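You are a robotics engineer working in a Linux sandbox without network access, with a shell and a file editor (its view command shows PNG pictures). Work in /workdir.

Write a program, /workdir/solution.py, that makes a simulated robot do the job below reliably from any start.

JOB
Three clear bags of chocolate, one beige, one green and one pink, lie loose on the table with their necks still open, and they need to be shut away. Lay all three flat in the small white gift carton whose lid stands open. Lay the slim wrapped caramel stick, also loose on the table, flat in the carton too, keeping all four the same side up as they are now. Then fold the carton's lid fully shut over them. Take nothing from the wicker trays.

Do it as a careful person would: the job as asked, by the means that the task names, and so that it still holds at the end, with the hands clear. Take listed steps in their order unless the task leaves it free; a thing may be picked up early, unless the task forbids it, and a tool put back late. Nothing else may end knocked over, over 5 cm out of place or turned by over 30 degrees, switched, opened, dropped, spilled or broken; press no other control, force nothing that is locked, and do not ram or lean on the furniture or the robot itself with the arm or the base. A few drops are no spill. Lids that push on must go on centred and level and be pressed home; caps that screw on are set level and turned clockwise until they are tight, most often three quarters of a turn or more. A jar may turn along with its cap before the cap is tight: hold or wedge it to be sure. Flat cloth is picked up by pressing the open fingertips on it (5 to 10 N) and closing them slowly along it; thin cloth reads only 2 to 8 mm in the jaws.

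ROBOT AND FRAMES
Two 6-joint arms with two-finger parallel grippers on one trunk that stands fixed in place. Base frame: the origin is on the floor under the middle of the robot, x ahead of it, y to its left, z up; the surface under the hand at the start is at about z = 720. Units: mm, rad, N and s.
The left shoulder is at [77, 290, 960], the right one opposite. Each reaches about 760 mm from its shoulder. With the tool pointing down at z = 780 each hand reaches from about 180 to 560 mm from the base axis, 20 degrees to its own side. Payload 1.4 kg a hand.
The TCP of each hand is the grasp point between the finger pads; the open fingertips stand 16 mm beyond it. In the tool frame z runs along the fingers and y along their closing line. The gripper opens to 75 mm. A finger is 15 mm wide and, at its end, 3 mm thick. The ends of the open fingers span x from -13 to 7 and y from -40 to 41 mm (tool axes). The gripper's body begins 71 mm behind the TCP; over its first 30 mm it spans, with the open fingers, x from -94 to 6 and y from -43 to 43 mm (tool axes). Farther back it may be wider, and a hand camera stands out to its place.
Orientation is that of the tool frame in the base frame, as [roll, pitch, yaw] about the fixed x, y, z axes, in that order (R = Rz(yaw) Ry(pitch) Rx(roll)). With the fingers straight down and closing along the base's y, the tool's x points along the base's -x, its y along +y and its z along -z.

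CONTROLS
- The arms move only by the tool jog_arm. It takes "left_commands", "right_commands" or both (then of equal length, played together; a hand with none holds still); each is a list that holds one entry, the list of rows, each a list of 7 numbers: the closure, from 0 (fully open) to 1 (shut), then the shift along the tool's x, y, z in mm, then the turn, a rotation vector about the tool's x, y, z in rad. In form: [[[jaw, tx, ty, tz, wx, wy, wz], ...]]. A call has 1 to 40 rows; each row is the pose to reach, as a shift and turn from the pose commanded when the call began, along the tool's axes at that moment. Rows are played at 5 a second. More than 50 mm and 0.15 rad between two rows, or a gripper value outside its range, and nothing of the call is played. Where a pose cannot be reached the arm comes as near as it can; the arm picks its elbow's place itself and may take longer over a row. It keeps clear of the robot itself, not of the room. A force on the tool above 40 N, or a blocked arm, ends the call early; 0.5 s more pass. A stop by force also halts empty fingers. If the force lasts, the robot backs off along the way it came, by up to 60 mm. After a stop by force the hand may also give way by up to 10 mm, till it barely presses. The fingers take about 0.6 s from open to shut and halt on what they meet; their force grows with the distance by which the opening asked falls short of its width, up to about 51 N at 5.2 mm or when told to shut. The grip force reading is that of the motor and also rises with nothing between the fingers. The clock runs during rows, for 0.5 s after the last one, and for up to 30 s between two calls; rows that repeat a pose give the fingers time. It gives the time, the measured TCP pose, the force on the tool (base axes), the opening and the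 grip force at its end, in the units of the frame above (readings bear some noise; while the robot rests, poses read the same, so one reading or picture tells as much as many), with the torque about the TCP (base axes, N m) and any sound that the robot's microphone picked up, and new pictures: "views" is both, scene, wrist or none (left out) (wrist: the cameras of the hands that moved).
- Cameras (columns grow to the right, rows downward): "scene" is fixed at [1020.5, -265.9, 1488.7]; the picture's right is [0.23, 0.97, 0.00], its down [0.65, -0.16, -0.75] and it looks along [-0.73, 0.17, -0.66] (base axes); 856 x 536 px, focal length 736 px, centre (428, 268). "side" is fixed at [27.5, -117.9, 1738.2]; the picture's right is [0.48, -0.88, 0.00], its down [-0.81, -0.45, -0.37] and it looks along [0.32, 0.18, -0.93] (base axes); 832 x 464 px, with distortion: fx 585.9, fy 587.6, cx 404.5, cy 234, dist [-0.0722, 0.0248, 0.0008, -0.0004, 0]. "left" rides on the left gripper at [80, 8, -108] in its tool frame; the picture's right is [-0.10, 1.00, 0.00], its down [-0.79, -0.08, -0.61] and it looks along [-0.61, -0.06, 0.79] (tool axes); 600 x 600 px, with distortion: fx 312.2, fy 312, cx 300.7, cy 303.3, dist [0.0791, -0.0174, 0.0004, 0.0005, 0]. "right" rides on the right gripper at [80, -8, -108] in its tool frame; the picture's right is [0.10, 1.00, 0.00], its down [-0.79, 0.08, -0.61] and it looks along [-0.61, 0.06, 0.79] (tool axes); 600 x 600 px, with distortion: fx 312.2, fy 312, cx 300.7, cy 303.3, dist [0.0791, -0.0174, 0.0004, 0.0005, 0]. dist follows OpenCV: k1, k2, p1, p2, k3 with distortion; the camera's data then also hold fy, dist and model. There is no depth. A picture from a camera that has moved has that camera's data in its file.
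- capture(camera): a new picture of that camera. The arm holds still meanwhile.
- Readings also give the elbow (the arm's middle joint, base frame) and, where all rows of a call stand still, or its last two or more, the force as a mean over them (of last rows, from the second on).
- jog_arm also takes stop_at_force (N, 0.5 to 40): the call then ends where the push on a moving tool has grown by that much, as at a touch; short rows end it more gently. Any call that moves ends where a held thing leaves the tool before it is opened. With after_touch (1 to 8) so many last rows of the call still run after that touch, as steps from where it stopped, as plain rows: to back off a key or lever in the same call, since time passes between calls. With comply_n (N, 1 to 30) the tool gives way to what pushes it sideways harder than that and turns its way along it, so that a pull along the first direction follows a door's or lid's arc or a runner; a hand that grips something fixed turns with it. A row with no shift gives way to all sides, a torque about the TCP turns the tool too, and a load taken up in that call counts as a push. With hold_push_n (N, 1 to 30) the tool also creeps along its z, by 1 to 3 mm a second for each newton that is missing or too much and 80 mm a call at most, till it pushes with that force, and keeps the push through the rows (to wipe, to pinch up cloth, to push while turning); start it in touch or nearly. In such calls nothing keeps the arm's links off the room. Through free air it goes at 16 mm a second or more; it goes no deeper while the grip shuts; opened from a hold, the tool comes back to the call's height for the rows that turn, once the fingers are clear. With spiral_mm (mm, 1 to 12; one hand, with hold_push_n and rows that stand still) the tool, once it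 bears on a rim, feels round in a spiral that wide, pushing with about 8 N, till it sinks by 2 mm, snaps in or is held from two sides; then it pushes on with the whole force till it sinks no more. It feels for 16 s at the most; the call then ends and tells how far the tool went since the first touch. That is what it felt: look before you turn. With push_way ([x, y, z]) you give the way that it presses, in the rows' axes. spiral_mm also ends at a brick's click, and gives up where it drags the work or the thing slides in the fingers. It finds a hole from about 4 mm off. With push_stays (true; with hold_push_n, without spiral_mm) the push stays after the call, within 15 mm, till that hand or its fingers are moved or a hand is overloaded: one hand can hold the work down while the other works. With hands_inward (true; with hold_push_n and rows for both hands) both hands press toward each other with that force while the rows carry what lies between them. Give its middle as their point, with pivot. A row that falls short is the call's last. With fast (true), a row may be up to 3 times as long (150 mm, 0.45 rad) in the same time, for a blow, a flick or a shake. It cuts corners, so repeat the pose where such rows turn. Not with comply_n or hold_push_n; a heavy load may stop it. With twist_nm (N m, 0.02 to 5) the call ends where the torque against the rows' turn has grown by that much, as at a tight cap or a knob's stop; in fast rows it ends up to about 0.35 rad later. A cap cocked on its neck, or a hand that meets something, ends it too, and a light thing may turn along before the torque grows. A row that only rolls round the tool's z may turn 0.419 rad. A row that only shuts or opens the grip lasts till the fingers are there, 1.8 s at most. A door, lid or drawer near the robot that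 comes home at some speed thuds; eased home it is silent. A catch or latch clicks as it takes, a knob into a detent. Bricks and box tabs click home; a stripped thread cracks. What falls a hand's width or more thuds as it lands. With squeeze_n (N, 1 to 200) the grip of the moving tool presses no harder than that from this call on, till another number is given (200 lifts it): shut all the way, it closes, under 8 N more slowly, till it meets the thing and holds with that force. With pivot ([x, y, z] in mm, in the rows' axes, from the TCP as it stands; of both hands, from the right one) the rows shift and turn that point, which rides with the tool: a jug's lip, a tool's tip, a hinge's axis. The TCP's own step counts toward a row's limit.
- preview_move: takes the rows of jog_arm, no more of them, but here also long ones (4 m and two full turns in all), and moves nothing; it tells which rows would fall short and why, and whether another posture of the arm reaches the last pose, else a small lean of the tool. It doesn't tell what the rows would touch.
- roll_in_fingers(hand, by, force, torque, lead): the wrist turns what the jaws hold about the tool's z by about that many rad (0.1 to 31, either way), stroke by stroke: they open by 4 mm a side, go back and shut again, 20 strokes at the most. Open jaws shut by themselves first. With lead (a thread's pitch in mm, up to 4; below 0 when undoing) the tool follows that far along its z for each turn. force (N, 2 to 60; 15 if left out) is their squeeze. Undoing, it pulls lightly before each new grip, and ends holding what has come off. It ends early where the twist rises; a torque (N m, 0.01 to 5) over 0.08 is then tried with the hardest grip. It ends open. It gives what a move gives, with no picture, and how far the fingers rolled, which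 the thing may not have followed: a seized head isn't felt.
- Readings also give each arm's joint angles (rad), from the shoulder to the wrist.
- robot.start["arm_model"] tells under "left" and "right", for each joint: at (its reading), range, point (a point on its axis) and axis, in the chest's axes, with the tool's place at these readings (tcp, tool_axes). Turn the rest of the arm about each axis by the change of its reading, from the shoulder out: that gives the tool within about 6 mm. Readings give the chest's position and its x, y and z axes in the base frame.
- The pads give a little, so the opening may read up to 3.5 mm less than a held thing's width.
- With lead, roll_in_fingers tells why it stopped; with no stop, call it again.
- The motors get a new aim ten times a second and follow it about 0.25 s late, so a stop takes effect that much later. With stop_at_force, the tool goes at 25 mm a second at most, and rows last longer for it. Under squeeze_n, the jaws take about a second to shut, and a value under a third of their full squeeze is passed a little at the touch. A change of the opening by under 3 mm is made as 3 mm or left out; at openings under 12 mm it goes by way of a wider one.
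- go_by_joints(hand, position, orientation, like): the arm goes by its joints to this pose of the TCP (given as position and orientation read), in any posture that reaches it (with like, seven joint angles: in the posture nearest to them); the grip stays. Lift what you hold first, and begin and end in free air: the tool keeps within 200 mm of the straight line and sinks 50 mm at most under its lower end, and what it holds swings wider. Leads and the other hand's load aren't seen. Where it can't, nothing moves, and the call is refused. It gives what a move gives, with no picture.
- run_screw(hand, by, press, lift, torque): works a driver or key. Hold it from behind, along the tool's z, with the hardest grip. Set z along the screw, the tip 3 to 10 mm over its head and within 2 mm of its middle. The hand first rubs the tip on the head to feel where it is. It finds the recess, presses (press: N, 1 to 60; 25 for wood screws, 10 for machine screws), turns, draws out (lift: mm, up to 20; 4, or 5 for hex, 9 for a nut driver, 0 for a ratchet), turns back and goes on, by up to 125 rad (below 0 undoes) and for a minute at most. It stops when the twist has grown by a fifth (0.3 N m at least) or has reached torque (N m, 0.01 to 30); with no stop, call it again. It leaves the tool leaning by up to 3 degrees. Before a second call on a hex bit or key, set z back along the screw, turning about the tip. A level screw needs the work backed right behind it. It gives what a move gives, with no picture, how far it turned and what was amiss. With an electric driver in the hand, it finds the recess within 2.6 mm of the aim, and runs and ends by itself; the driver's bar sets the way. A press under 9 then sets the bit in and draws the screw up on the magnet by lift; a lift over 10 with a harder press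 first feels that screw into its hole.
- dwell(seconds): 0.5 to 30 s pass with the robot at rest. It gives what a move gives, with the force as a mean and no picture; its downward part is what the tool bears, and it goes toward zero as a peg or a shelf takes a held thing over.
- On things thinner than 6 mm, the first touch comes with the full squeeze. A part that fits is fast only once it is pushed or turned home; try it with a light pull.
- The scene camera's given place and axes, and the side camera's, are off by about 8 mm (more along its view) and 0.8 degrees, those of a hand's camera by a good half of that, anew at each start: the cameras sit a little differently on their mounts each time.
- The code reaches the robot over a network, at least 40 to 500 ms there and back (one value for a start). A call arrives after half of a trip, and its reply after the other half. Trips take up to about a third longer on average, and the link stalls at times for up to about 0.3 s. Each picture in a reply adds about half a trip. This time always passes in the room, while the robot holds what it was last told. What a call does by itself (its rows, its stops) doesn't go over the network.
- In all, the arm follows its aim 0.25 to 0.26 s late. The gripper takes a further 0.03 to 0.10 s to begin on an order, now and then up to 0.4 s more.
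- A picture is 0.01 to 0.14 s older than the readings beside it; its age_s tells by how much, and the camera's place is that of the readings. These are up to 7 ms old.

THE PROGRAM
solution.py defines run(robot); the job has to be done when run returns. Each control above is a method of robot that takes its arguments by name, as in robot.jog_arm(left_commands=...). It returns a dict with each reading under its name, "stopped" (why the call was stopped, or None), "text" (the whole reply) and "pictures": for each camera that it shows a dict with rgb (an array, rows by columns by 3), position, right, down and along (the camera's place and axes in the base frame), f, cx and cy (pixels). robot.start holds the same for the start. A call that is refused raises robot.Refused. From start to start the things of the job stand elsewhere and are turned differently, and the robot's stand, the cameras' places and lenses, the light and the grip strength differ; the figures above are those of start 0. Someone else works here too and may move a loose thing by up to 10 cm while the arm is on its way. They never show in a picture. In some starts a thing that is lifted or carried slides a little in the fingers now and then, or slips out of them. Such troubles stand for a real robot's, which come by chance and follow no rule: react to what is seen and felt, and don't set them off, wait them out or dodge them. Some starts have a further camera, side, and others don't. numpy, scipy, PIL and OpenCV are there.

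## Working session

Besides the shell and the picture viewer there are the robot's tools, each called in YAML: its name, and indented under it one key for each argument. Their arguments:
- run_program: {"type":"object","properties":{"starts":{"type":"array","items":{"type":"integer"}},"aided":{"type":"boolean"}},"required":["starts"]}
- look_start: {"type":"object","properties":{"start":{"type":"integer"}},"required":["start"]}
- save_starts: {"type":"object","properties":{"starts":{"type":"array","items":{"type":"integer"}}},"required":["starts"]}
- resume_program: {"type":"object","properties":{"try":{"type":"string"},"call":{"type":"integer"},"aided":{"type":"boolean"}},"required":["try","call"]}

Start 0 reads:
clock: 0.0
left_position: [305.4, 130.6, 1007.6]
left_orientation: [-3.135, -0.002, 3.138]
left_force: [0.1, 0.8, 0.0]
left_moment: [0.0, -0.03, 0.0]
left_width: 75.0
left_grasp_force: 0.2
left_joint angles: [0.525, 0.25, 0.0, 1.435, 1.456, 1.562, 0.522]
left_elbow: [133.0, 257.0, 1215.9]
right_position: [268.4, -455.7, 965.3]
right_orientation: [-3.131, -0.002, 3.136]
right_force: [0.2, 0.0, 0.6]
right_moment: [0.0, 0.01, 0.0]
right_width: 75.0
right_grasp_force: 0.1
right_joint angles: [-0.548, 0.091, 0.0, 1.789, 1.258, 1.581, -0.543]
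right_elbow: [97.9, -322.9, 1223.1]
chest position: [-0.1, -0.1, 960.1]
chest axes: [[1.0, 0.0003, 0.0], [-0.0003, 1.0, 0.0], [0.0, 0.0, 1.0]]
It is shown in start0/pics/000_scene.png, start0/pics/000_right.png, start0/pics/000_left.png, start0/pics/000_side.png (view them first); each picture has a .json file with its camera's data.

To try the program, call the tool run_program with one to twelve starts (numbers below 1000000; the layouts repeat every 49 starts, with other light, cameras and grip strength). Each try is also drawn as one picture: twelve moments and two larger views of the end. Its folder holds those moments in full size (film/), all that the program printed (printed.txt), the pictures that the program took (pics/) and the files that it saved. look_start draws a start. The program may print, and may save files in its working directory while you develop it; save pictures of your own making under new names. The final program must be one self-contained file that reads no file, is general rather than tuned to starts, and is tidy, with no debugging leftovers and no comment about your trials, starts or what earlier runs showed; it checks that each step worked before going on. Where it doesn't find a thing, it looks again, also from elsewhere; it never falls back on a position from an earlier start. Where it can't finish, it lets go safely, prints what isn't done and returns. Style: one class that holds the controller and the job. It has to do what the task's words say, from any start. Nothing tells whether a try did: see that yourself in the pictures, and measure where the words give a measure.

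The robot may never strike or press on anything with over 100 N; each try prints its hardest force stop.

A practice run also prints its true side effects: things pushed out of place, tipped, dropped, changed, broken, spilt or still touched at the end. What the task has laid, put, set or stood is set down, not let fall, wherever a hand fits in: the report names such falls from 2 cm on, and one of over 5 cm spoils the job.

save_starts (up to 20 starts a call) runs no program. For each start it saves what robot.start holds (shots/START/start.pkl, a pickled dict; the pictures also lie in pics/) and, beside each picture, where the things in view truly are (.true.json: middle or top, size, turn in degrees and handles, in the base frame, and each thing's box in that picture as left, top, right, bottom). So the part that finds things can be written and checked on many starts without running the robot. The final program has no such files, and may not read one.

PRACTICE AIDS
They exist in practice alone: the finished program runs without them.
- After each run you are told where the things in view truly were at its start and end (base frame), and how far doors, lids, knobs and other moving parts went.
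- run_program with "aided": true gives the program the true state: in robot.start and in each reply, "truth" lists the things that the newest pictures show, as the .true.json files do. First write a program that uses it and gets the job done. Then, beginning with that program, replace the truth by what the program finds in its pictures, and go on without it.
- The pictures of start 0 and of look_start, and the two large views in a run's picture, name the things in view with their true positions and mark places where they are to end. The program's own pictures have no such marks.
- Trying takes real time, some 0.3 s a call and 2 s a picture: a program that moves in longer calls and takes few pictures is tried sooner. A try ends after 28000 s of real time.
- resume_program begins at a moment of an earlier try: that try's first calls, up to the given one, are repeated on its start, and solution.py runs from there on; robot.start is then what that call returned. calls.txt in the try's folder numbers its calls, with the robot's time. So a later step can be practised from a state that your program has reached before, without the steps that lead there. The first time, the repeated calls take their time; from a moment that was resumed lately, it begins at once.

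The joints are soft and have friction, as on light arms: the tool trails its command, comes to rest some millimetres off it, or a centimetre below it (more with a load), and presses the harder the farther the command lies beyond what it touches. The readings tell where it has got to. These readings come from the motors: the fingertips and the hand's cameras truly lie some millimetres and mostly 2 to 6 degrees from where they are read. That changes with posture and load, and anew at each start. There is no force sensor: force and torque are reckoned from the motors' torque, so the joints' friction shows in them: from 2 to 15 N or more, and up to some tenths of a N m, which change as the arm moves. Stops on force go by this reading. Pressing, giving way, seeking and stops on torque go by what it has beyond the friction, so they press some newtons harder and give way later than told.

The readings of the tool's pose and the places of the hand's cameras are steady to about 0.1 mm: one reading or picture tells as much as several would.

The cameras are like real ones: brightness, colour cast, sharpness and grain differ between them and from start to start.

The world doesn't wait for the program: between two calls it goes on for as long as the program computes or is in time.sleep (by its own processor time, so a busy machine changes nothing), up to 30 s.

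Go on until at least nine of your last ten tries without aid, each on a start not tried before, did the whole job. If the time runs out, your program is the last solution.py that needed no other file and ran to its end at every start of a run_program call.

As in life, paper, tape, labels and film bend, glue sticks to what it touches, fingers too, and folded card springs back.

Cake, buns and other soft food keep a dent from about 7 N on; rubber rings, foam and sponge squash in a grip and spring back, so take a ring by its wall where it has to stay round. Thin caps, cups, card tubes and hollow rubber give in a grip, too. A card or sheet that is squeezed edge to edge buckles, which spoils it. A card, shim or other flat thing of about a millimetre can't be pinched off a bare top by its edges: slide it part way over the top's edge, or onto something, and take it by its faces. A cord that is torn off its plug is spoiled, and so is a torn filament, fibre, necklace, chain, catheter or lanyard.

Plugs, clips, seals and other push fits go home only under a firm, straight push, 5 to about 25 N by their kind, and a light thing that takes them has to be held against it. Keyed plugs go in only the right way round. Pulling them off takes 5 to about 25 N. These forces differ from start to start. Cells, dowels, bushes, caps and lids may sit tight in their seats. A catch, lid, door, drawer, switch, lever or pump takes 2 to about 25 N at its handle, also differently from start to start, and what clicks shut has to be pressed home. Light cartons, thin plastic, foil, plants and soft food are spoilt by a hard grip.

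```bash
cd /workdir; ls -laR . | head -50; cat start0/pics/*.json; nproc; free -g; python3 -c "import cv2, numpy, scipy; print(cv2.__version__, numpy.__version__, scipy.__version__)"; pip list 2>/dev/null
```

```text
.:
total 16
drwxr-xr-x  4 agent agent 4096 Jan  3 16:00 .
drwxr-xr-x 22 root  root  4096 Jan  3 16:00 ..
drwxr-xr-x  2 agent agent 4096 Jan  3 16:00 pics
drwxr-xr-x  3 agent agent 4096 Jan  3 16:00 start0

./pics:
total 8
drwxr-xr-x 2 agent agent 4096 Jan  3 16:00 .
drwxr-xr-x 4 agent agent 4096 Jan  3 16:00 ..

./start0:
total 12
drwxr-xr-x 3 agent agent 4096 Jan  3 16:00 .
drwxr-xr-x 4 agent agent 4096 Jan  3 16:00 ..
drwxr-xr-x 2 agent agent 4096 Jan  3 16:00 pics

./start0/pics:
total 2424
drwxr-xr-x 2 agent agent   4096 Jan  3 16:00 .
drwxr-xr-x 3 agent agent   4096 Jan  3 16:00 ..
-rw-r--r-- 1 agent agent    276 Jan  1  1970 000_left.json
-rw-r--r-- 1 agent agent 550456 Jan  1  1970 000_left.png
-rw-r--r-- 1 agent agent    276 Jan  1  1970 000_right.json
-rw-r--r-- 1 agent agent 528074 Jan  1  1970 000_right.png
-rw-r--r-- 1 agent agent    197 Jan  1  1970 000_scene.json
-rw-r--r-- 1 agent agent 772146 Jan  1  1970 000_scene.png
-rw-r--r-- 1 agent agent    274 Jan  1  1970 000_side.json
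-rw-r--r-- 1 agent agent 598034 Jan  1  1970 000_side.png
{"position": [225.9, 139.8, 1115.0], "right": [0.1014, 0.9948, -0.0091], "down": [0.7876, -0.0748, 0.6116], "along": [0.6078, -0.0692, -0.7911], "f": 312.2, "cx": 300.7, "cy": 303.3, "fy": 312.0, "dist": [0.0791, -0.0174, 0.0004, 0.0005, 0], "model": "radial", "age_s": 0.091}{"position": [188.4, -461.7, 1073.7], "right": [-0.0914, 0.9957, -0.0116], "down": [0.7882, 0.0794, 0.6104], "along": [0.6086, 0.0467, -0.7921], "f": 312.2, "cx": 300.7, "cy": 303.3, "fy": 312.0, "dist": [0.0791, -0.0174, 0.0004, 0.0005, 0], "model": "radial", "age_s": 0.092}{"position": [1020.5, -265.9, 1488.7], "right": [0.2337, 0.9723, 0.0], "down": [0.6463, -0.1553, -0.7471], "along": [-0.7264, 0.1746, -0.6647], "f": 736.2, "cx": 428.0, "cy": 268.0, "age_s": 0.082}{"position": [27.5, -117.9, 1738.2], "right": [0.4841, -0.875, 0.0], "down": [-0.8143, -0.4506, -0.3658], "along": [0.3201, 0.1771, -0.9307], "f": 585.9, "cx": 404.5, "cy": 234.0, "fy": 587.6, "dist": [-0.0722, 0.0248, 0.0008, -0.0004, 0], "model": "radial", "age_s": 0.096}2
               total        used        free      shared  buff/cache   available
Mem:               3           0           3           0           0           3
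Swap:              0           0           0
4.12.0 2.3.5 1.16.1
```

View /workdir/start0/pics/000_scene.png

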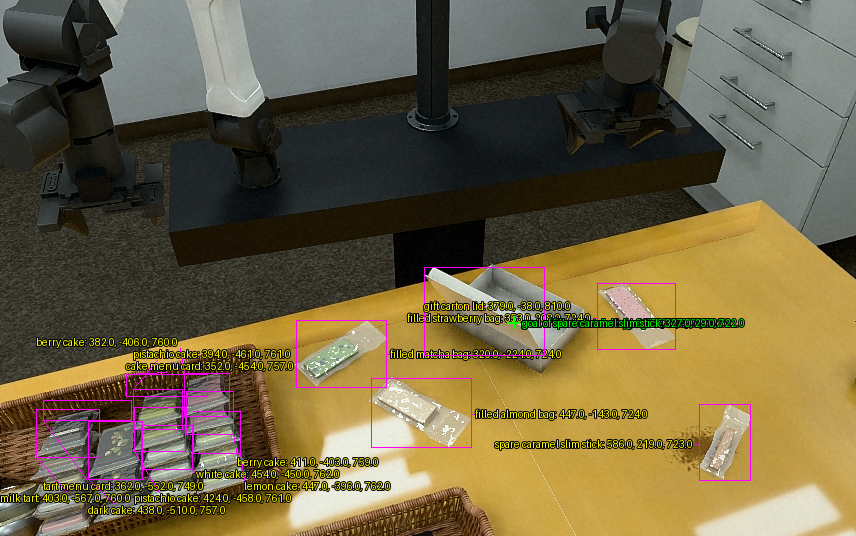

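View /workdir/start0/pics/000_right.png

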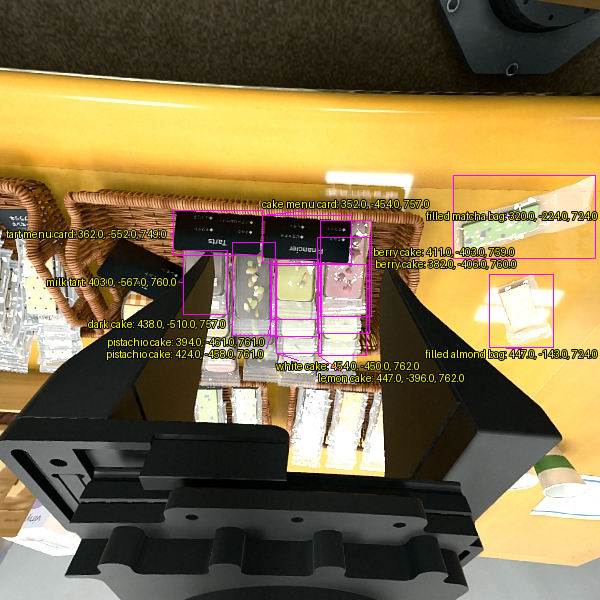

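View /workdir/start0/pics/000_left.png

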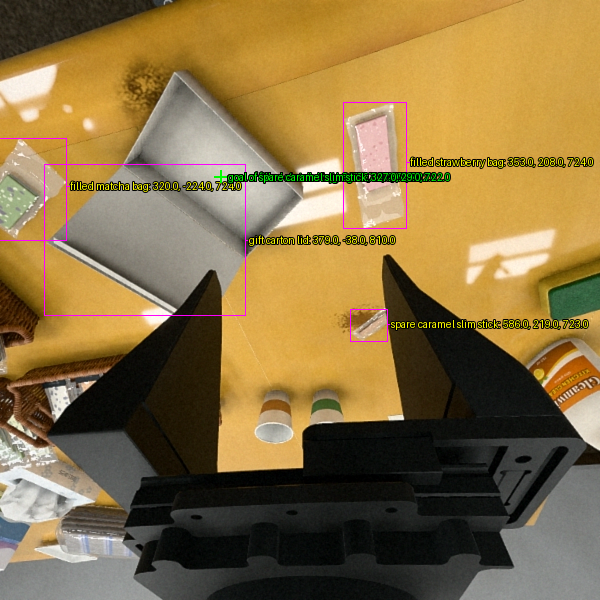

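View /workdir/start0/pics/000_side.png

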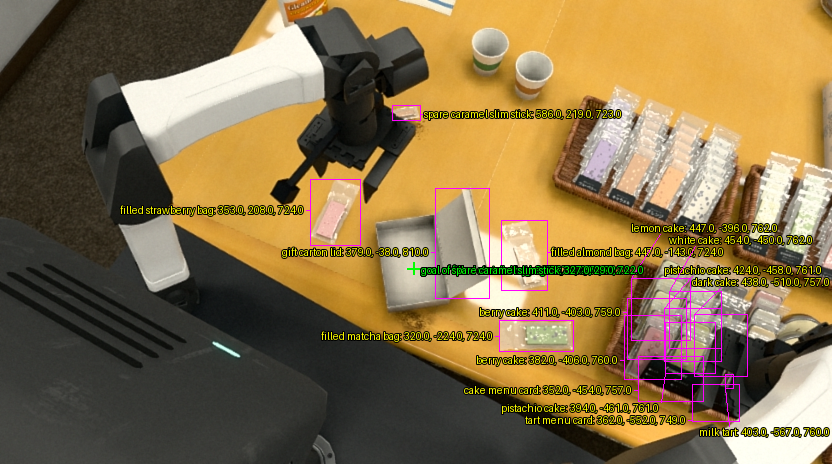

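save_starts:
  starts: [0,1,2,3,4,5,6,7,8,9,10,11,12,13,14,15,16,17,18,19]

```text
shots/0: start.pkl, pics/000_scene.true.json, pics/000_right.true.json, pics/000_left.true.json, pics/000_side.true.json
shots/1: start.pkl, pics/000_scene.true.json, pics/000_right.true.json, pics/000_left.true.json, pics/000_side.true.json
shots/2: start.pkl, pics/000_scene.true.json, pics/000_right.true.json, pics/000_left.true.json, pics/000_side.true.json
shots/3: start.pkl, pics/000_scene.true.json, pics/000_right.true.json, pics/000_left.true.json, pics/000_side.true.json
shots/4: start.pkl, pics/000_scene.true.json, pics/000_right.true.json, pics/000_left.true.json, pics/000_side.true.json
shots/5: start.pkl, pics/000_scene.true.json, pics/000_right.true.json, pics/000_left.true.json, pics/000_side.true.json
shots/6: start.pkl, pics/000_scene.true.json, pics/000_right.true.json, pics/000_left.true.json, pics/000_side.true.json
shots/7: start.pkl, pics/000_scene.true.json, pics/000_right.true.json, pics/000_left.true.json, pics/000_side.true.json
shots/8: start.pkl, pics/000_scene.true.json, pics/000_right.true.json, pics/000_left.true.json, pics/000_side.true.json
shots/9: start.pkl, pics/000_scene.true.json, pics/000_right.true.json, pics/000_left.true.json, pics/000_side.true.json
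shots/10: start.pkl, pics/000_scene.true.json, pics/000_right.true.json, pics/000_left.true.json, pics/000_side.true.json
shots/11: start.pkl, pics/000_scene.true.json, pics/000_right.true.json, pics/000_left.true.json, pics/000_side.true.json
shots/12: start.pkl, pics/000_scene.true.json, pics/000_right.true.json, pics/000_left.true.json, pics/000_side.true.json
shots/13: start.pkl, pics/000_scene.true.json, pics/000_right.true.json, pics/000_left.true.json, pics/000_side.true.json
shots/14: start.pkl, pics/000_scene.true.json, pics/000_right.true.json, pics/000_left.true.json, pics/000_side.true.json
shots/15: start.pkl, pics/000_scene.true.json, pics/000_right.true.json, pics/000_left.true.json, pics/000_side.true.json
shots/16: start.pkl, pics/000_scene.true.json, pics/000_right.true.json, pics/000_left.true.json, pics/000_side.true.json
shots/17: start.pkl, pics/000_scene.true.json, pics/000_right.true.json, pics/000_left.true.json, pics/000_side.true.json
shots/18: start.pkl, pics/000_scene.true.json, pics/000_right.true.json, pics/000_left.true.json, pics/000_side.true.json
shots/19: start.pkl, pics/000_scene.true.json, pics/000_right.true.json, pics/000_left.true.json, pics/000_side.true.json
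```

```bash
cd /workdir; ls shots/0 shots/0/pics; cat shots/0/pics/000_scene.true.json; echo; python3 -c "
import pickle
d=pickle.load(open('shots/0/start.pkl','rb'))
for k,v in d.items():
    if k=='pictures':
        for c,p in v.items(): print(c,{a:(b if a!='rgb' else b.shape) for a,b in p.items()})
    else: print(k,':',v)
"
```

```text
shots/0:
pics
start.pkl

shots/0/pics:
000_left.json
000_left.png
000_left.true.json
000_right.json
000_right.png
000_right.true.json
000_scene.json
000_scene.png
000_scene.true.json
000_side.json
000_side.png
000_side.true.json
{"time_s": 0.0, "things": [{"name": "filled almond bag", "centre": [447.0, -143.0, 724.0], "size": [50.0, 128.0, 8.0], "yaw": -49.0, "tilt": 0, "foot_top_z": [720.0, 728.0], "box": [371, 378, 471, 447]}, {"name": "gift carton", "top": [327.0, 29.0, 722.0], "size": [100.0, 150.0], "yaw": -52.0}, {"name": "filled matcha bag", "centre": [320.0, -224.0, 724.0], "size": [50.0, 128.0, 8.0], "yaw": 28.0, "tilt": 0, "foot_top_z": [720.0, 728.0], "box": [296, 320, 386, 387]}, {"name": "filled strawberry bag", "centre": [353.0, 208.0, 724.0], "size": [50.0, 128.0, 8.0], "yaw": -82.0, "tilt": 0, "foot_top_z": [720.0, 728.0], "box": [597, 283, 675, 349]}, {"name": "spare caramel slim stick", "centre": [586.0, 219.0, 723.0], "size": [29.0, 116.0, 7.0], "yaw": 42.0, "tilt": 0, "foot_top_z": [720.0, 727.0], "box": [699, 404, 750, 480]}, {"name": "gift carton lid", "centre": [379.0, -38.0, 810.0], "handles": [[394.0, -57.0, 855.0]], "moves": "turns", "axis": [0.79, 0.61, 0.0], "pivot": [361.0, -15.0, 759.0], "now": 120.1, "shut_open": [0.0, 150.0], "box": [424, 267, 544, 355]}, {"name": "cake menu card", "centre": [352.0, -454.0, 757.0], "size": [94.0, 57.0, 1.0], "yaw": -85.0, "tilt": 50, "foot_top_z": [733.0, 780.0], "box":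 [126, 374, 207, 396]}, {"name": "pistachio cake", "centre": [394.0, -461.0, 761.0], "size": [50.0, 118.0, 16.0], "yaw": -85.0, "tilt": 33, "foot_top_z": [722.0, 800.0], "box": [133, 389, 182, 429]}, {"name": "berry cake", "centre": [382.0, -406.0, 760.0], "size": [50.0, 118.0, 16.0], "yaw": -84.0, "tilt": 31, "foot_top_z": [722.0, 797.0], "box": [184, 373, 229, 416]}, {"name": "tart menu card", "centre": [362.0, -552.0, 749.0], "size": [94.0, 57.0, 1.0], "yaw": -85.0, "tilt": 50, "foot_top_z": [727.0, 772.0], "box": [43, 400, 131, 420]}, {"name": "pistachio cake", "centre": [424.0, -458.0, 761.0], "size": [50.0, 118.0, 16.0], "yaw": -85.0, "tilt": 34, "foot_top_z": [721.0, 800.0], "box": [134, 407, 185, 451]}, {"name": "berry cake", "centre": [411.0, -403.0, 759.0], "size": [50.0, 118.0, 16.0], "yaw": -85.0, "tilt": 31, "foot_top_z": [722.0, 796.0], "box": [186, 391, 233, 434]}, {"name": "milk tart", "centre": [403.0, -567.0, 760.0], "size": [50.0, 118.0, 16.0], "yaw": -85.0, "tilt": 32, "foot_top_z": [722.0, 797.0], "box": [36, 409, 99, 457]}, {"name": "dark cake", "centre": [438.0, -510.0, 757.0], "size": [50.0, 118.0, 16.0], "yaw": -84.0, "tilt": 27, "foot_top_z": [722.0, 791.0], "box": [88, 421, 142, 479]}, {"name": "white cake", "centre": [454.0, -450.0, 762.0], "size": [50.0, 118.0, 16.0], "yaw": -85.0, "tilt": 36, "foot_top_z": [721.0, 803.0], "box": [141, 425, 192, 469]}, {"name": "lemon cake", "centre": [447.0, -396.0, 762.0], "size": [50.0, 118.0, 16.0], "yaw": -84.0, "tilt": 35, "foot_top_z": [721.0, 802.0], "box": [193, 411, 240, 453]}]}
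stopped : None
text : clock: 0.0
left_position: [305.4, 130.6, 1007.6]
left_orientation: [-3.135, -0.002, 3.138]
left_force: [0.1, 0.8, 0.0]
left_moment: [0.0, -0.03, 0.0]
left_width: 75.0
left_grasp_force: 0.2
left_joint angles: [0.525, 0.25, 0.0, 1.435, 1.456, 1.562, 0.522]
left_elbow: [133.0, 257.0, 1215.9]
right_position: [268.4, -455.7, 965.3]
right_orientation: [-3.131, -0.002, 3.136]
right_force: [0.2, 0.0, 0.6]
right_moment: [0.0, 0.01, 0.0]
right_width: 75.0
right_grasp_force: 0.1
right_joint angles: [-0.548, 0.091, 0.0, 1.789, 1.258, 1.581, -0.543]
right_elbow: [97.9, -322.9, 1223.1]
chest position: [-0.1, -0.1, 960.1]
chest axes: [[1.0, 0.0003, 0.0], [-0.0003, 1.0, 0.0], [0.0, 0.0, 1.0]]
clock : 0.0
left_position : [305.4, 130.6, 1007.6]
left_orientation : [-3.135, -0.002, 3.138]
left_force : [0.1, 0.8, 0.0]
left_moment : [0.0, -0.03, 0.0]
left_width : 75.0
left_grasp_force : 0.2
left_joint angles : [0.525, 0.25, 0.0, 1.435, 1.456, 1.562, 0.522]
left_elbow : [133.0, 257.0, 1215.9]
right_position : [268.4, -455.7, 965.3]
right_orientation : [-3.131, -0.002, 3.136]
right_force : [0.2, 0.0, 0.6]
right_moment : [0.0, 0.01, 0.0]
right_width : 75.0
right_grasp_force : 0.1
right_joint angles : [-0.548, 0.091, 0.0, 1.789, 1.258, 1.581, -0.543]
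right_elbow : [97.9, -322.9, 1223.1]
chest position : [-0.1, -0.1, 960.1]
chest axes : [[1.0, 0.0003, 0.0], [-0.0003, 1.0, 0.0], [0.0, 0.0, 1.0]]
scene {'position': array([1020.5, -265.9, 1488.7]), 'right': array([0.2337, 0.9723, 0.    ]), 'down': array([ 0.6463, -0.1553, -0.7471]), 'along': array([-0.7264,  0.1746, -0.6647]), 'f': 736.2, 'cx': 428.0, 'cy': 268.0, 'age_s': 0.082, 'rgb': (536, 856, 3)}
right {'position': array([ 188.4, -461.7, 1073.7]), 'right': array([-0.0914,  0.9957, -0.0116]), 'down': array([0.7882, 0.0794, 0.6104]), 'along': array([ 0.6086,  0.0467, -0.7921]), 'f': 312.2, 'cx': 300.7, 'cy': 303.3, 'fy': 312.0, 'dist': array([ 0.0791, -0.0174,  0.0004,  0.0005,  0.    ]), 'model': 'radial', 'age_s': 0.092, 'rgb': (600, 600, 3)}
left {'position': array([ 225.9,  139.8, 1115. ]), 'right': array([ 0.1014,  0.9948, -0.0091]), 'down': array([ 0.7876, -0.0748,  0.6116]), 'along': array([ 0.6078, -0.0692, -0.7911]), 'f': 312.2, 'cx': 300.7, 'cy': 303.3, 'fy': 312.0, 'dist': array([ 0.0791, -0.0174,  0.0004,  0.0005,  0.    ]), 'model': 'radial', 'age_s': 0.091, 'rgb': (600, 600, 3)}
side {'position': array([  27.5, -117.9, 1738.2]), 'right': array([ 0.4841, -0.875 ,  0.    ]), 'down': array([-0.8143, -0.4506, -0.3658]), 'along': array([ 0.3201,  0.1771, -0.9307]), 'f': 585.9, 'cx': 404.5, 'cy': 234.0, 'fy': 587.6, 'dist': array([-0.0722,  0.0248,  0.0008, -0.0004,  0.    ]), 'model': 'radial', 'age_s': 0.096, 'rgb': (464, 832, 3)}
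arm_model : {'left': {'at': [0.52622, 0.24871, 0.0, 1.43518, 1.45578, 1.56277, 0.52238], 'range': [[-2.58309, 3.01942], [-1.53589, 2.05949], [0.0, 0.0], [0.03491, 3.05433], [-1.53589, 1.53589], [0.03491, 3.10669], [-2.05949, 2.05949]], 'point': [[60.0, 300.0, -40.9], [77.3, 289.9, 0.0], [77.3, 289.9, 0.0], [133.5, 257.3, 255.9], [349.9, 131.6, 287.8], [384.1, 111.7, 213.9], [349.9, 131.3, 178.5]], 'axis': [[0.0, 0.0, -1.0], [0.5022, 0.8647, 0.0], [0.0, 0.0, 0.0], [0.5022, 0.8647, 0.0], [0.5022, 0.8647, 0.0], [0.8647, -0.5022, 0.0017], [0.0026, 0.0078, 1.0]], 'slides': [False, False, False, False, False, False, False], 'tcp': [305.6, 130.5, 47.6], 'tool_axes': [[-1.0, 0.0038, 0.0025], [0.0038, 1.0, -0.0078], [-0.0026, -0.0078, -1.0]]}, 'right': {'at': [-0.54856, 0.09128, 0.0, 1.78844, 1.25803, 1.58109, -0.54227], 'range': [[-2.58309, 3.01942], [-1.53589, 2.05949], [0.0, 0.0], [0.03491, 3.05433], [-1.53589, 1.53589], [0.03491, 3.10669], [-2.05949, 2.05949]], 'point': [[60.0, -300.0, -40.9], [77.1, -310.4, 0.0], [77.1, -310.4, 0.0], [97.6, -322.9, 262.9], [312.3, -454.2, 245.6], [346.3, -474.9, 171.8], [312.5, -454.7, 136.3]], 'axis': [[0.0, 0.0, 1.0], [0.5214, 0.8533, 0.0], [0.0, 0.0, 0.0], [0.5214, 0.8533, 0.0], [0.5214, 0.8533, 0.0], [-0.8533, 0.5214, -0.0039], [-0.002, -0.0108, -0.9999]], 'slides': [False, False, False, False, False, False, False], 'tcp': [268.2, -455.8, 5.4], 'tool_axes': [[-1.0, 0.0062, 0.002], [0.0062, 0.9999, -0.0108], [-0.002, -0.0108, -0.9999]]}}
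```

save_starts:
  starts: [20,21,22,23,24,25,26,27,28,29]

```text
shots/20: start.pkl, pics/000_scene.true.json, pics/000_right.true.json, pics/000_left.true.json, pics/000_side.true.json
shots/21: start.pkl, pics/000_scene.true.json, pics/000_right.true.json, pics/000_left.true.json, pics/000_side.true.json
shots/22: start.pkl, pics/000_scene.true.json, pics/000_right.true.json, pics/000_left.true.json, pics/000_side.true.json
shots/23: start.pkl, pics/000_scene.true.json, pics/000_right.true.json, pics/000_left.true.json, pics/000_side.true.json
shots/24: start.pkl, pics/000_scene.true.json, pics/000_right.true.json, pics/000_left.true.json, pics/000_side.true.json
shots/25: start.pkl, pics/000_scene.true.json, pics/000_right.true.json, pics/000_left.true.json, pics/000_side.true.json
shots/26: start.pkl, pics/000_scene.true.json, pics/000_right.true.json, pics/000_left.true.json, pics/000_side.true.json
shots/27: start.pkl, pics/000_scene.true.json, pics/000_right.true.json, pics/000_left.true.json, pics/000_side.true.json
shots/28: start.pkl, pics/000_scene.true.json, pics/000_right.true.json, pics/000_left.true.json, pics/000_side.true.json
shots/29: start.pkl, pics/000_scene.true.json, pics/000_right.true.json, pics/000_left.true.json, pics/000_side.true.json
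```

```bash
cd /workdir; cat > summ.py <<'E'
import json,glob,pickle,sys,os
import numpy as np
def truth(s):
    T={}
    for f in sorted(glob.glob(f'shots/{s}/pics/*.true.json')):
        for t in json.load(open(f))['things']:
            T.setdefault(t['name'],t)
    return T
if __name__=='__main__':
  for s in sorted(int(x) for x in os.listdir('shots')):
    T=truth(s); d=pickle.load(open(f'shots/{s}/start.pkl','rb'))
    o=f'{s:2d} '
    c=T.get('gift carton'); l=T.get('gift carton lid')
    if c: o+=f"C{c['top']} {c['size']} y{c['yaw']:.0f} "
    if l: o+=f"lid {l['now']} piv{l['pivot']} h{l['handles']} "
    print(o)
    o='     '
    for n in ['filled almond bag','filled matcha bag','filled strawberry bag','spare caramel slim stick']:
        t=T.get(n)
        o+= f"{n.split()[1][:3]}({t['centre'][0]:.0f},{t['centre'][1]:.0f},{t['centre'][2]:.0f}) y{t['yaw']:.0f} {[int(a) for a in t['size']]} " if t else f'{n} NONE '
    print(o)
    print('     ',list(d['pictures']), d['pictures']['scene']['position'], d['pictures']['scene']['rgb'].shape, d['left_position'], d['right_position'], d['chest position'])
E
python3 summ.py
```

```text
 0 C[327.0, 29.0, 722.0] [100.0, 150.0] y-52 lid 120.1 piv[361.0, -15.0, 759.0] h[[394.0, -57.0, 855.0]] 
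     alm(447,-143,724) y-49 [50, 128, 8] mat(320,-224,724) y28 [50, 128, 8] str(353,208,724) y-82 [50, 128, 8] car(586,219,723) y42 [29, 116, 7] 
      ['scene', 'right', 'left', 'side'] [1020.5 -265.9 1488.7] (536, 856, 3) [305.4, 130.6, 1007.6] [268.4, -455.7, 965.3] [-0.1, -0.1, 960.1]
 1 C[420.0, 78.0, 722.0] [100.0, 150.0] y-3 lid 120.1 piv[474.0, 75.0, 759.0] h[[528.0, 72.0, 855.0]] 
     alm(432,-157,724) y106 [50, 128, 8] mat(331,-273,724) y-121 [50, 128, 8] str(425,255,724) y31 [50, 128, 8] car(630,189,723) y159 [29, 116, 7] 
      ['scene', 'right', 'left', 'side'] [ 539.6 -643.3 1546.2] (536, 856, 3) [298.3, 147.4, 966.8] [275.8, -442.7, 1002.7] [0.0, -0.3, 960.0]
 2 C[455.0, 37.0, 722.0] [100.0, 150.0] y-100 lid 120.1 piv[446.0, -18.0, 759.0] h[[436.0, -70.0, 855.0]] 
     alm(496,-148,724) y-118 [50, 128, 8] mat(362,-268,724) y-54 [50, 128, 8] str(381,188,724) y-18 [50, 128, 8] car(662,140,723) y135 [29, 116, 7] 
      ['scene', 'right', 'left', 'side'] [1100.3 -116.6 1411. ] (536, 856, 3) [312.6, 107.7, 966.5] [262.4, -463.3, 964.0] [0.0, 0.0, 959.9]
 3 C[327.0, 117.0, 722.0] [100.0, 150.0] y165 lid 120.1 piv[274.0, 131.0, 759.0] h[[222.0, 145.0, 855.0]] 
     alm(313,-59,724) y-84 [50, 128, 8] mat(360,-176,724) y-161 [50, 128, 8] str(243,368,724) y11 [50, 128, 8] car(528,216,723) y60 [29, 116, 7] 
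      ['scene', 'right', 'left', 'side'] [ 460.7 -497.  1630.9] (536, 856, 3) [294.8, 265.6, 1000.5] [300.1, -396.5, 964.5] [0.1, -0.1, 959.9]
 4 C[300.0, -4.0, 722.0] [100.0, 150.0] y-179 lid 120.1 piv[245.0, -5.0, 759.0] h[[191.0, -6.0, 855.0]] 
     alm(236,-280,724) y172 [50, 128, 8] mat(422,-215,724) y-120 [50, 128, 8] str(333,204,724) y-59 [50, 128, 8] car(484,237,723) y-152 [29, 116, 7] 
      ['scene', 'right', 'left', 'side'] [ 892.3 -121.4 1485.1] (536, 856, 3) [312.1, 120.3, 966.6] [300.9, -145.4, 966.5] [-0.1, -0.0, 959.9]
 5 C[331.0, 106.0, 722.0] [100.0, 150.0] y-54 lid 120.1 piv[363.0, 62.0, 759.0] h[[395.0, 19.0, 855.0]] 
     alm(284,-63,724) y-123 [50, 128, 8] mat(447,-182,724) y83 [50, 128, 8] str(251,397,724) y-19 [50, 128, 8] car(421,337,723) y46 [29, 116, 7] 
      ['scene', 'right', 'left', 'side'] [ 905.3  465.  1431.6] (536, 856, 3) [273.1, 284.3, 1011.8] [273.5, -3.3, 966.6] [-0.1, 0.2, 960.0]
 6 C[465.0, 82.0, 722.0] [100.0, 150.0] y153 lid 120.1 piv[415.0, 106.0, 759.0] h[[368.0, 130.0, 855.0]] 
     alm(551,-67,724) y109 [50, 128, 8] mat(578,-297,724) y-80 [50, 128, 8] str(303,232,724) y-39 [50, 128, 8] car(440,321,723) y-40 [29, 116, 7] 
      ['scene', 'right', 'left', 'side'] [1311.3   52.6 1703.8] (536, 856, 3) [289.0, 164.6, 1029.2] [283.9, -433.1, 965.3] [0.1, 0.1, 960.1]
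 7 C[567.0, -43.0, 722.0] [100.0, 150.0] y152 lid 120.1 piv[519.0, -17.0, 759.0] h[[471.0, 8.0, 855.0]] 
     alm(451,-163,724) y51 [50, 128, 8] mat(639,-184,724) y128 [50, 128, 8] str(356,193,724) y74 [50, 128, 8] car(507,262,723) y-156 [29, 116, 7] 
      ['scene', 'right', 'left', 'side'] [1103.6  205.8 1324.5] (536, 856, 3) [316.4, 102.1, 966.9] [316.8, -102.1, 967.2] [-0.1, -0.1, 960.1]
 8 C[479.0, 56.0, 722.0] [100.0, 150.0] y-113 lid 120.1 piv[458.0, 5.0, 759.0] h[[437.0, -44.0, 855.0]] 
     alm(434,-136,724) y-158 [50, 128, 8] mat(541,-234,724) y3 [50, 128, 8] str(442,255,724) y55 [50, 128, 8] car(686,236,723) y-42 [29, 116, 7] 
      ['scene', 'right', 'left', 'side'] [ 466.9 -674.6 1372.3] (536, 856, 3) [292.1, 161.4, 995.6] [306.6, -124.5, 1001.9] [-0.1, -0.2, 960.1]
 9 C[449.0, 12.0, 722.0] [100.0, 150.0] y-180 lid 120.1 piv[394.0, 11.0, 759.0] h[[341.0, 11.0, 855.0]] 
     alm(239,-106,724) y-50 [50, 128, 8] mat(381,-294,724) y85 [50, 128, 8] str(387,196,724) y45 [50, 128, 8] car(616,170,723) y-77 [29, 116, 7] 
      ['scene', 'right', 'left', 'side'] [ 961.9  212.2 1450.5] (536, 856, 3) [255.8, 92.7, 1026.2] [298.1, -149.6, 966.3] [0.1, 0.1, 960.0]
10 C[323.0, 123.0, 722.0] [100.0, 150.0] y-1 lid 120.1 piv[378.0, 122.0, 759.0] h[[432.0, 121.0, 855.0]] 
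     alm(223,20,724) y-167 [50, 128, 8] mat(329,-159,724) y144 [50, 128, 8] str(246,367,724) y123 [50, 128, 8] car(451,332,723) y-67 [29, 116, 7] 
      ['scene', 'right', 'left', 'side'] [ 915.6  344.6 1346.3] (536, 856, 3) [284.6, 269.8, 999.8] [271.0, -9.2, 967.6] [0.1, -0.0, 960.1]
11 C[333.0, 204.0, 722.0] [100.0, 150.0] y132 lid 120.7 piv[296.0, 245.0, 759.0] h[[259.0, 285.0, 855.0]] 
     alm(428,67,724) y105 [50, 128, 8] mat(355,-149,724) y-104 [50, 128, 8] str(375,515,724) y-30 [50, 128, 8] car(617,376,723) y-34 [29, 116, 7] 
      ['scene', 'right', 'left', 'side'] [ 704.2 -281.3 1643.7] (536, 856, 3) [289.8, 324.5, 994.9] [306.2, -297.9, 994.4] [-0.0, 0.1, 960.1]
12 C[366.0, 16.0, 722.0] [100.0, 150.0] y144 lid 120.1 piv[321.0, 49.0, 759.0] h[[278.0, 80.0, 855.0]] 
     alm(324,-216,724) y-108 [50, 128, 8] mat(557,-275,724) y155 [50, 128, 8] str(414,210,724) y154 [50, 128, 8] car(562,214,723) y114 [29, 116, 7] 
      ['scene', 'right', 'left', 'side'] [ 880.8  -94.6 1607.7] (536, 856, 3) [246.9, 113.5, 1024.3] [303.6, -139.0, 1018.6] [0.1, -0.1, 960.1]
13 C[314.0, -12.0, 722.0] [100.0, 150.0] y-127 lid 120.1 piv[281.0, -56.0, 759.0] h[[249.0, -98.0, 855.0]] 
     alm(513,-108,724) y171 [50, 128, 8] mat(288,-216,724) y171 [50, 128, 8] str(281,195,724) y178 [50, 128, 8] car(413,144,723) y95 [29, 116, 7] 
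      ['scene', 'right', 'left', 'side'] [1190.3   14.4 1632. ] (536, 856, 3) [259.4, 84.5, 993.0] [346.7, -188.6, 966.7] [0.1, 0.0, 960.0]
14 C[307.0, 45.0, 722.0] [100.0, 150.0] y178 lid 120.1 piv[252.0, 46.0, 759.0] h[[198.0, 48.0, 855.0]] 
     alm(348,-98,724) y-92 [50, 128, 8] mat(300,-295,724) y34 [50, 128, 8] str(284,209,724) y-5 [50, 128, 8] car(545,90,723) y-94 [29, 116, 7] 
      ['scene', 'right', 'left', 'side'] [ 965.5  -97.6 1875.2] (536, 856, 3) [313.5, 110.2, 967.3] [316.8, -94.5, 966.3] [0.1, 0.0, 960.0]
15 C[412.0, 1.0, 722.0] [100.0, 150.0] y-6 lid 120.1 piv[466.0, -5.0, 759.0] h[[519.0, -10.0, 855.0]] 
     alm(255,-67,724) y82 [50, 128, 8] mat(294,-265,724) y-109 [50, 128, 8] str(308,227,724) y18 [50, 128, 8] car(446,253,723) y-142 [29, 116, 7] 
      ['scene', 'right', 'left', 'side'] [1166.9  -14.5 1666.7] (536, 856, 3) [348.3, 183.5, 966.9] [306.2, -129.4, 966.5] [0.1, 0.0, 959.9]
16 C[358.0, 119.0, 722.0] [100.0, 150.0] y-128 lid 120.1 piv[324.0, 76.0, 759.0] h[[291.0, 34.0, 855.0]] 
     alm(311,-25,724) y-87 [50, 128, 8] mat(306,-138,724) y47 [50, 128, 8] str(273,395,724) y27 [50, 128, 8] car(592,288,723) y141 [29, 116, 7] 
      ['scene', 'right', 'left', 'side'] [ 825.  -429.1 1306.2] (536, 856, 3) [278.5, 281.9, 1007.4] [271.5, -30.9, 966.6] [0.1, -0.0, 960.0]
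17 C[357.0, 36.0, 722.0] [100.0, 150.0] y156 lid 120.1 piv[307.0, 59.0, 759.0] h[[259.0, 81.0, 855.0]] 
     alm(284,-179,724) y-84 [50, 128, 8] mat(510,-154,724) y178 [50, 128, 8] str(437,201,724) y80 [50, 128, 8] car(630,71,723) y-142 [29, 116, 7] 
      ['scene', 'right', 'left', 'side'] [ 856.1  -45.2 1555.5] (536, 856, 3) [296.2, 150.6, 1026.1] [310.7, -130.5, 970.6] [-0.0, 0.0, 960.0]
18 C[322.0, -20.0, 722.0] [100.0, 150.0] y-109 lid 120.1 piv[304.0, -72.0, 759.0] h[[287.0, -123.0, 855.0]] 
     alm(241,-142,724) y88 [50, 128, 8] mat(218,-238,724) y-66 [50, 128, 8] str(267,191,724) y-42 [50, 128, 8] car(422,85,723) y-90 [29, 116, 7] 
      ['scene', 'right', 'left', 'side'] [ 836.8 -336.1 1286.9] (536, 856, 3) [308.7, 119.0, 966.8] [330.4, -214.6, 966.7] [0.0, -0.1, 960.0]
19 C[349.0, 63.0, 722.0] [100.0, 150.0] y156 lid 120.1 piv[299.0, 86.0, 759.0] h[[250.0, 108.0, 855.0]] 
     alm(408,-130,724) y-87 [50, 128, 8] mat(414,-201,724) y87 [50, 128, 8] str(351,302,724) y-96 [50, 128, 8] car(662,206,723) y-31 [29, 116, 7] 
      ['scene', 'right', 'left', 'side'] [1094.  -240.7 1367.2] (536, 856, 3) [331.6, 210.3, 965.4] [282.9, -432.9, 964.2] [0.0, 0.0, 960.1]
20 C[389.0, 30.0, 722.0] [100.0, 150.0] y-81 lid 120.1 piv[398.0, -24.0, 759.0] h[[406.0, -77.0, 855.0]] 
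     alm(200,-231,724) y52 [50, 128, 8] mat(394,-252,724) y-118 [50, 128, 8] str(259,206,724) y-121 [50, 128, 8] car(574,305,723) y-177 [29, 116, 7] 
      ['scene', 'right', 'left', 'side'] [1036.4  106.7 1428.4] (536, 856, 3) [306.4, 135.3, 991.1] [313.1, -114.8, 991.5] [0.0, 0.2, 959.9]
21 C[291.0, 103.0, 722.0] [100.0, 150.0] y105 lid 120.1 piv[277.0, 156.0, 759.0] h[[263.0, 208.0, 855.0]] 
     alm(358,-22,724) y89 [50, 128, 8] mat(455,-175,724) y-117 [50, 128, 8] str(421,232,724) y85 [50, 128, 8] car(565,308,723) y3 [29, 116, 7] 
      ['scene', 'right', 'left', 'side'] [ 803.1 -174.9 1601. ] (536, 856, 3) [314.6, 239.4, 1014.9] [271.7, -13.3, 967.1] [0.2, -0.0, 959.9]
22 C[412.0, 65.0, 722.0] [100.0, 150.0] y177 lid 120.1 piv[357.0, 68.0, 759.0] h[[304.0, 71.0, 855.0]] 
     alm(227,-170,724) y163 [50, 128, 8] mat(361,-188,724) y-79 [50, 128, 8] str(352,218,724) y-84 [50, 128, 8] car(666,157,723) y-167 [29, 116, 7] 
      ['scene', 'right', 'left', 'side'] [ 991.3 -120.  1445.3] (536, 856, 3) [278.0, 184.5, 1017.9] [321.2, -85.0, 966.8] [0.0, -0.1, 960.1]
23 C[445.0, 61.0, 722.0] [100.0, 150.0] y-100 lid 120.1 piv[436.0, 7.0, 759.0] h[[427.0, -46.0, 855.0]] 
     alm(213,-49,724) y19 [50, 128, 8] mat(327,-93,724) y176 [50, 128, 8] str(222,248,724) y49 [50, 128, 8] car(566,355,723) y126 [29, 116, 7] 
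      ['scene', 'right', 'left', 'side'] [1108.3  609.4 2218.2] (536, 856, 3) [316.9, 237.1, 966.1] [269.2, -48.9, 966.5] [-0.0, -0.0, 960.1]
24 C[378.0, 17.0, 722.0] [100.0, 150.0] y-56 lid 120.1 piv[409.0, -29.0, 759.0] h[[439.0, -73.0, 855.0]] 
     alm(582,-26,724) y67 [50, 128, 8] mat(564,-214,724) y-11 [50, 128, 8] str(300,174,724) y-39 [50, 128, 8] car(385,267,723) y-152 [29, 116, 7] 
      ['scene', 'right', 'left', 'side'] [ 683.4  595.9 1407.5] (536, 856, 3) [286.2, 173.2, 994.3] [321.5, -88.7, 966.6] [-0.1, -0.1, 960.0]
25 C[526.0, 32.0, 722.0] [100.0, 150.0] y-127 lid 120.1 piv[493.0, -12.0, 759.0] h[[460.0, -54.0, 855.0]] 
     alm(468,-228,724) y-131 [50, 128, 8] mat(278,-261,724) y-87 [50, 128, 8] str(317,280,724) y-48 [50, 128, 8] car(544,267,723) y-9 [29, 116, 7] 
      ['scene', 'right', 'left', 'side'] [ 993.7   29.5 1526.7] (536, 856, 3) [300.7, 142.4, 967.2] [269.8, -456.0, 964.9] [-0.3, 0.2, 960.3]
26 C[504.0, 44.0, 722.0] [100.0, 150.0] y-110 lid 120.1 piv[485.0, -8.0, 759.0] h[[467.0, -58.0, 855.0]] 
     alm(340,-132,724) y-158 [50, 128, 8] mat(531,-279,724) y-87 [50, 128, 8] str(444,279,724) y-14 [50, 128, 8] car(647,99,723) y-7 [29, 116, 7] 
      ['scene', 'right', 'left', 'side'] [ 937.7   17.1 1600.8] (536, 856, 3) [349.3, 183.2, 967.5] [309.2, -122.6, 967.1] [0.1, -0.1, 960.1]
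27 C[430.0, 62.0, 722.0] [100.0, 150.0] y177 lid 120.1 piv[375.0, 64.0, 759.0] h[[322.0, 67.0, 855.0]] 
     alm(199,-59,724) y72 [50, 128, 8] mat(333,-265,724) y156 [50, 128, 8] str(339,339,724) y-134 [50, 128, 8] car(498,234,723) y-11 [29, 116, 7] 
      ['scene', 'right', 'left', 'side'] [ 918.7  101.3 1472. ] (536, 856, 3) [290.4, 163.3, 1015.2] [265.6, -77.0, 1021.4] [-0.1, 0.1, 959.9]
28 C[322.0, 154.0, 722.0] [100.0, 150.0] y-90 lid 120.1 piv[322.0, 99.0, 759.0] h[[323.0, 45.0, 855.0]] 
     alm(250,8,724) y78 [50, 128, 8] mat(245,-166,724) y-6 [50, 128, 8] str(221,333,724) y-70 [50, 128, 8] car(558,359,723) y82 [29, 116, 7] 
      ['scene', 'right', 'left', 'side'] [ 945.6  -50.2 1516.4] (536, 856, 3) [250.3, 301.6, 965.4] [271.0, -15.1, 967.1] [-0.0, 0.0, 959.9]
29 C[435.0, 142.0, 722.0] [100.0, 150.0] y50 lid 120.1 piv[470.0, 184.0, 759.0] h[[504.0, 225.0, 855.0]] 
     alm(363,-112,724) y6 [50, 128, 8] mat(424,-256,724) y-79 [50, 128, 8] str(417,335,724) y-79 [50, 128, 8] car(652,271,723) y-100 [29, 116, 7] 
      ['scene', 'right', 'left', 'side'] [ 824.4 -559.2 1469.3] (536, 856, 3) [322.6, 228.6, 966.0] [292.7, -413.5, 964.4] [-0.2, -0.2, 960.0]
```

```bash
cd /workdir; mkdir -p v; cat > mont.py <<'E'
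import sys,pickle,cv2,numpy as np
def mont(ims,cols,w=None):
    h=max(i.shape[0] for i in ims); W=max(i.shape[1] for i in ims)
    rows=(len(ims)+cols-1)//cols
    M=np.zeros((rows*h,cols*W,3),np.uint8)
    for k,i in enumerate(ims):
        M[(k//cols)*h:(k//cols)*h+i.shape[0],(k%cols)*W:(k%cols)*W+i.shape[1]]=i
    return M
if __name__=='__main__':
    cam=sys.argv[1]; ss=[int(a) for a in sys.argv[3:]]
    ims=[]
    for s in ss:
        d=pickle.load(open(f'shots/{s}/start.pkl','rb'))
        if cam not in d['pictures']: continue
        im=np.ascontiguousarray(d['pictures'][cam]['rgb'][...,::-1]); cv2.putText(im,str(s),(5,25),0,1,(0,0,255),2); ims.append(im)
    cv2.imwrite(sys.argv[2],mont(ims,2 if cam in('scene','side') else 3))
E
python3 mont.py scene v/a.png 0 1 2 3 4 5; python3 mont.py scene v/b.png 6 7 8 9 10 11
```

```text
(no output)
```

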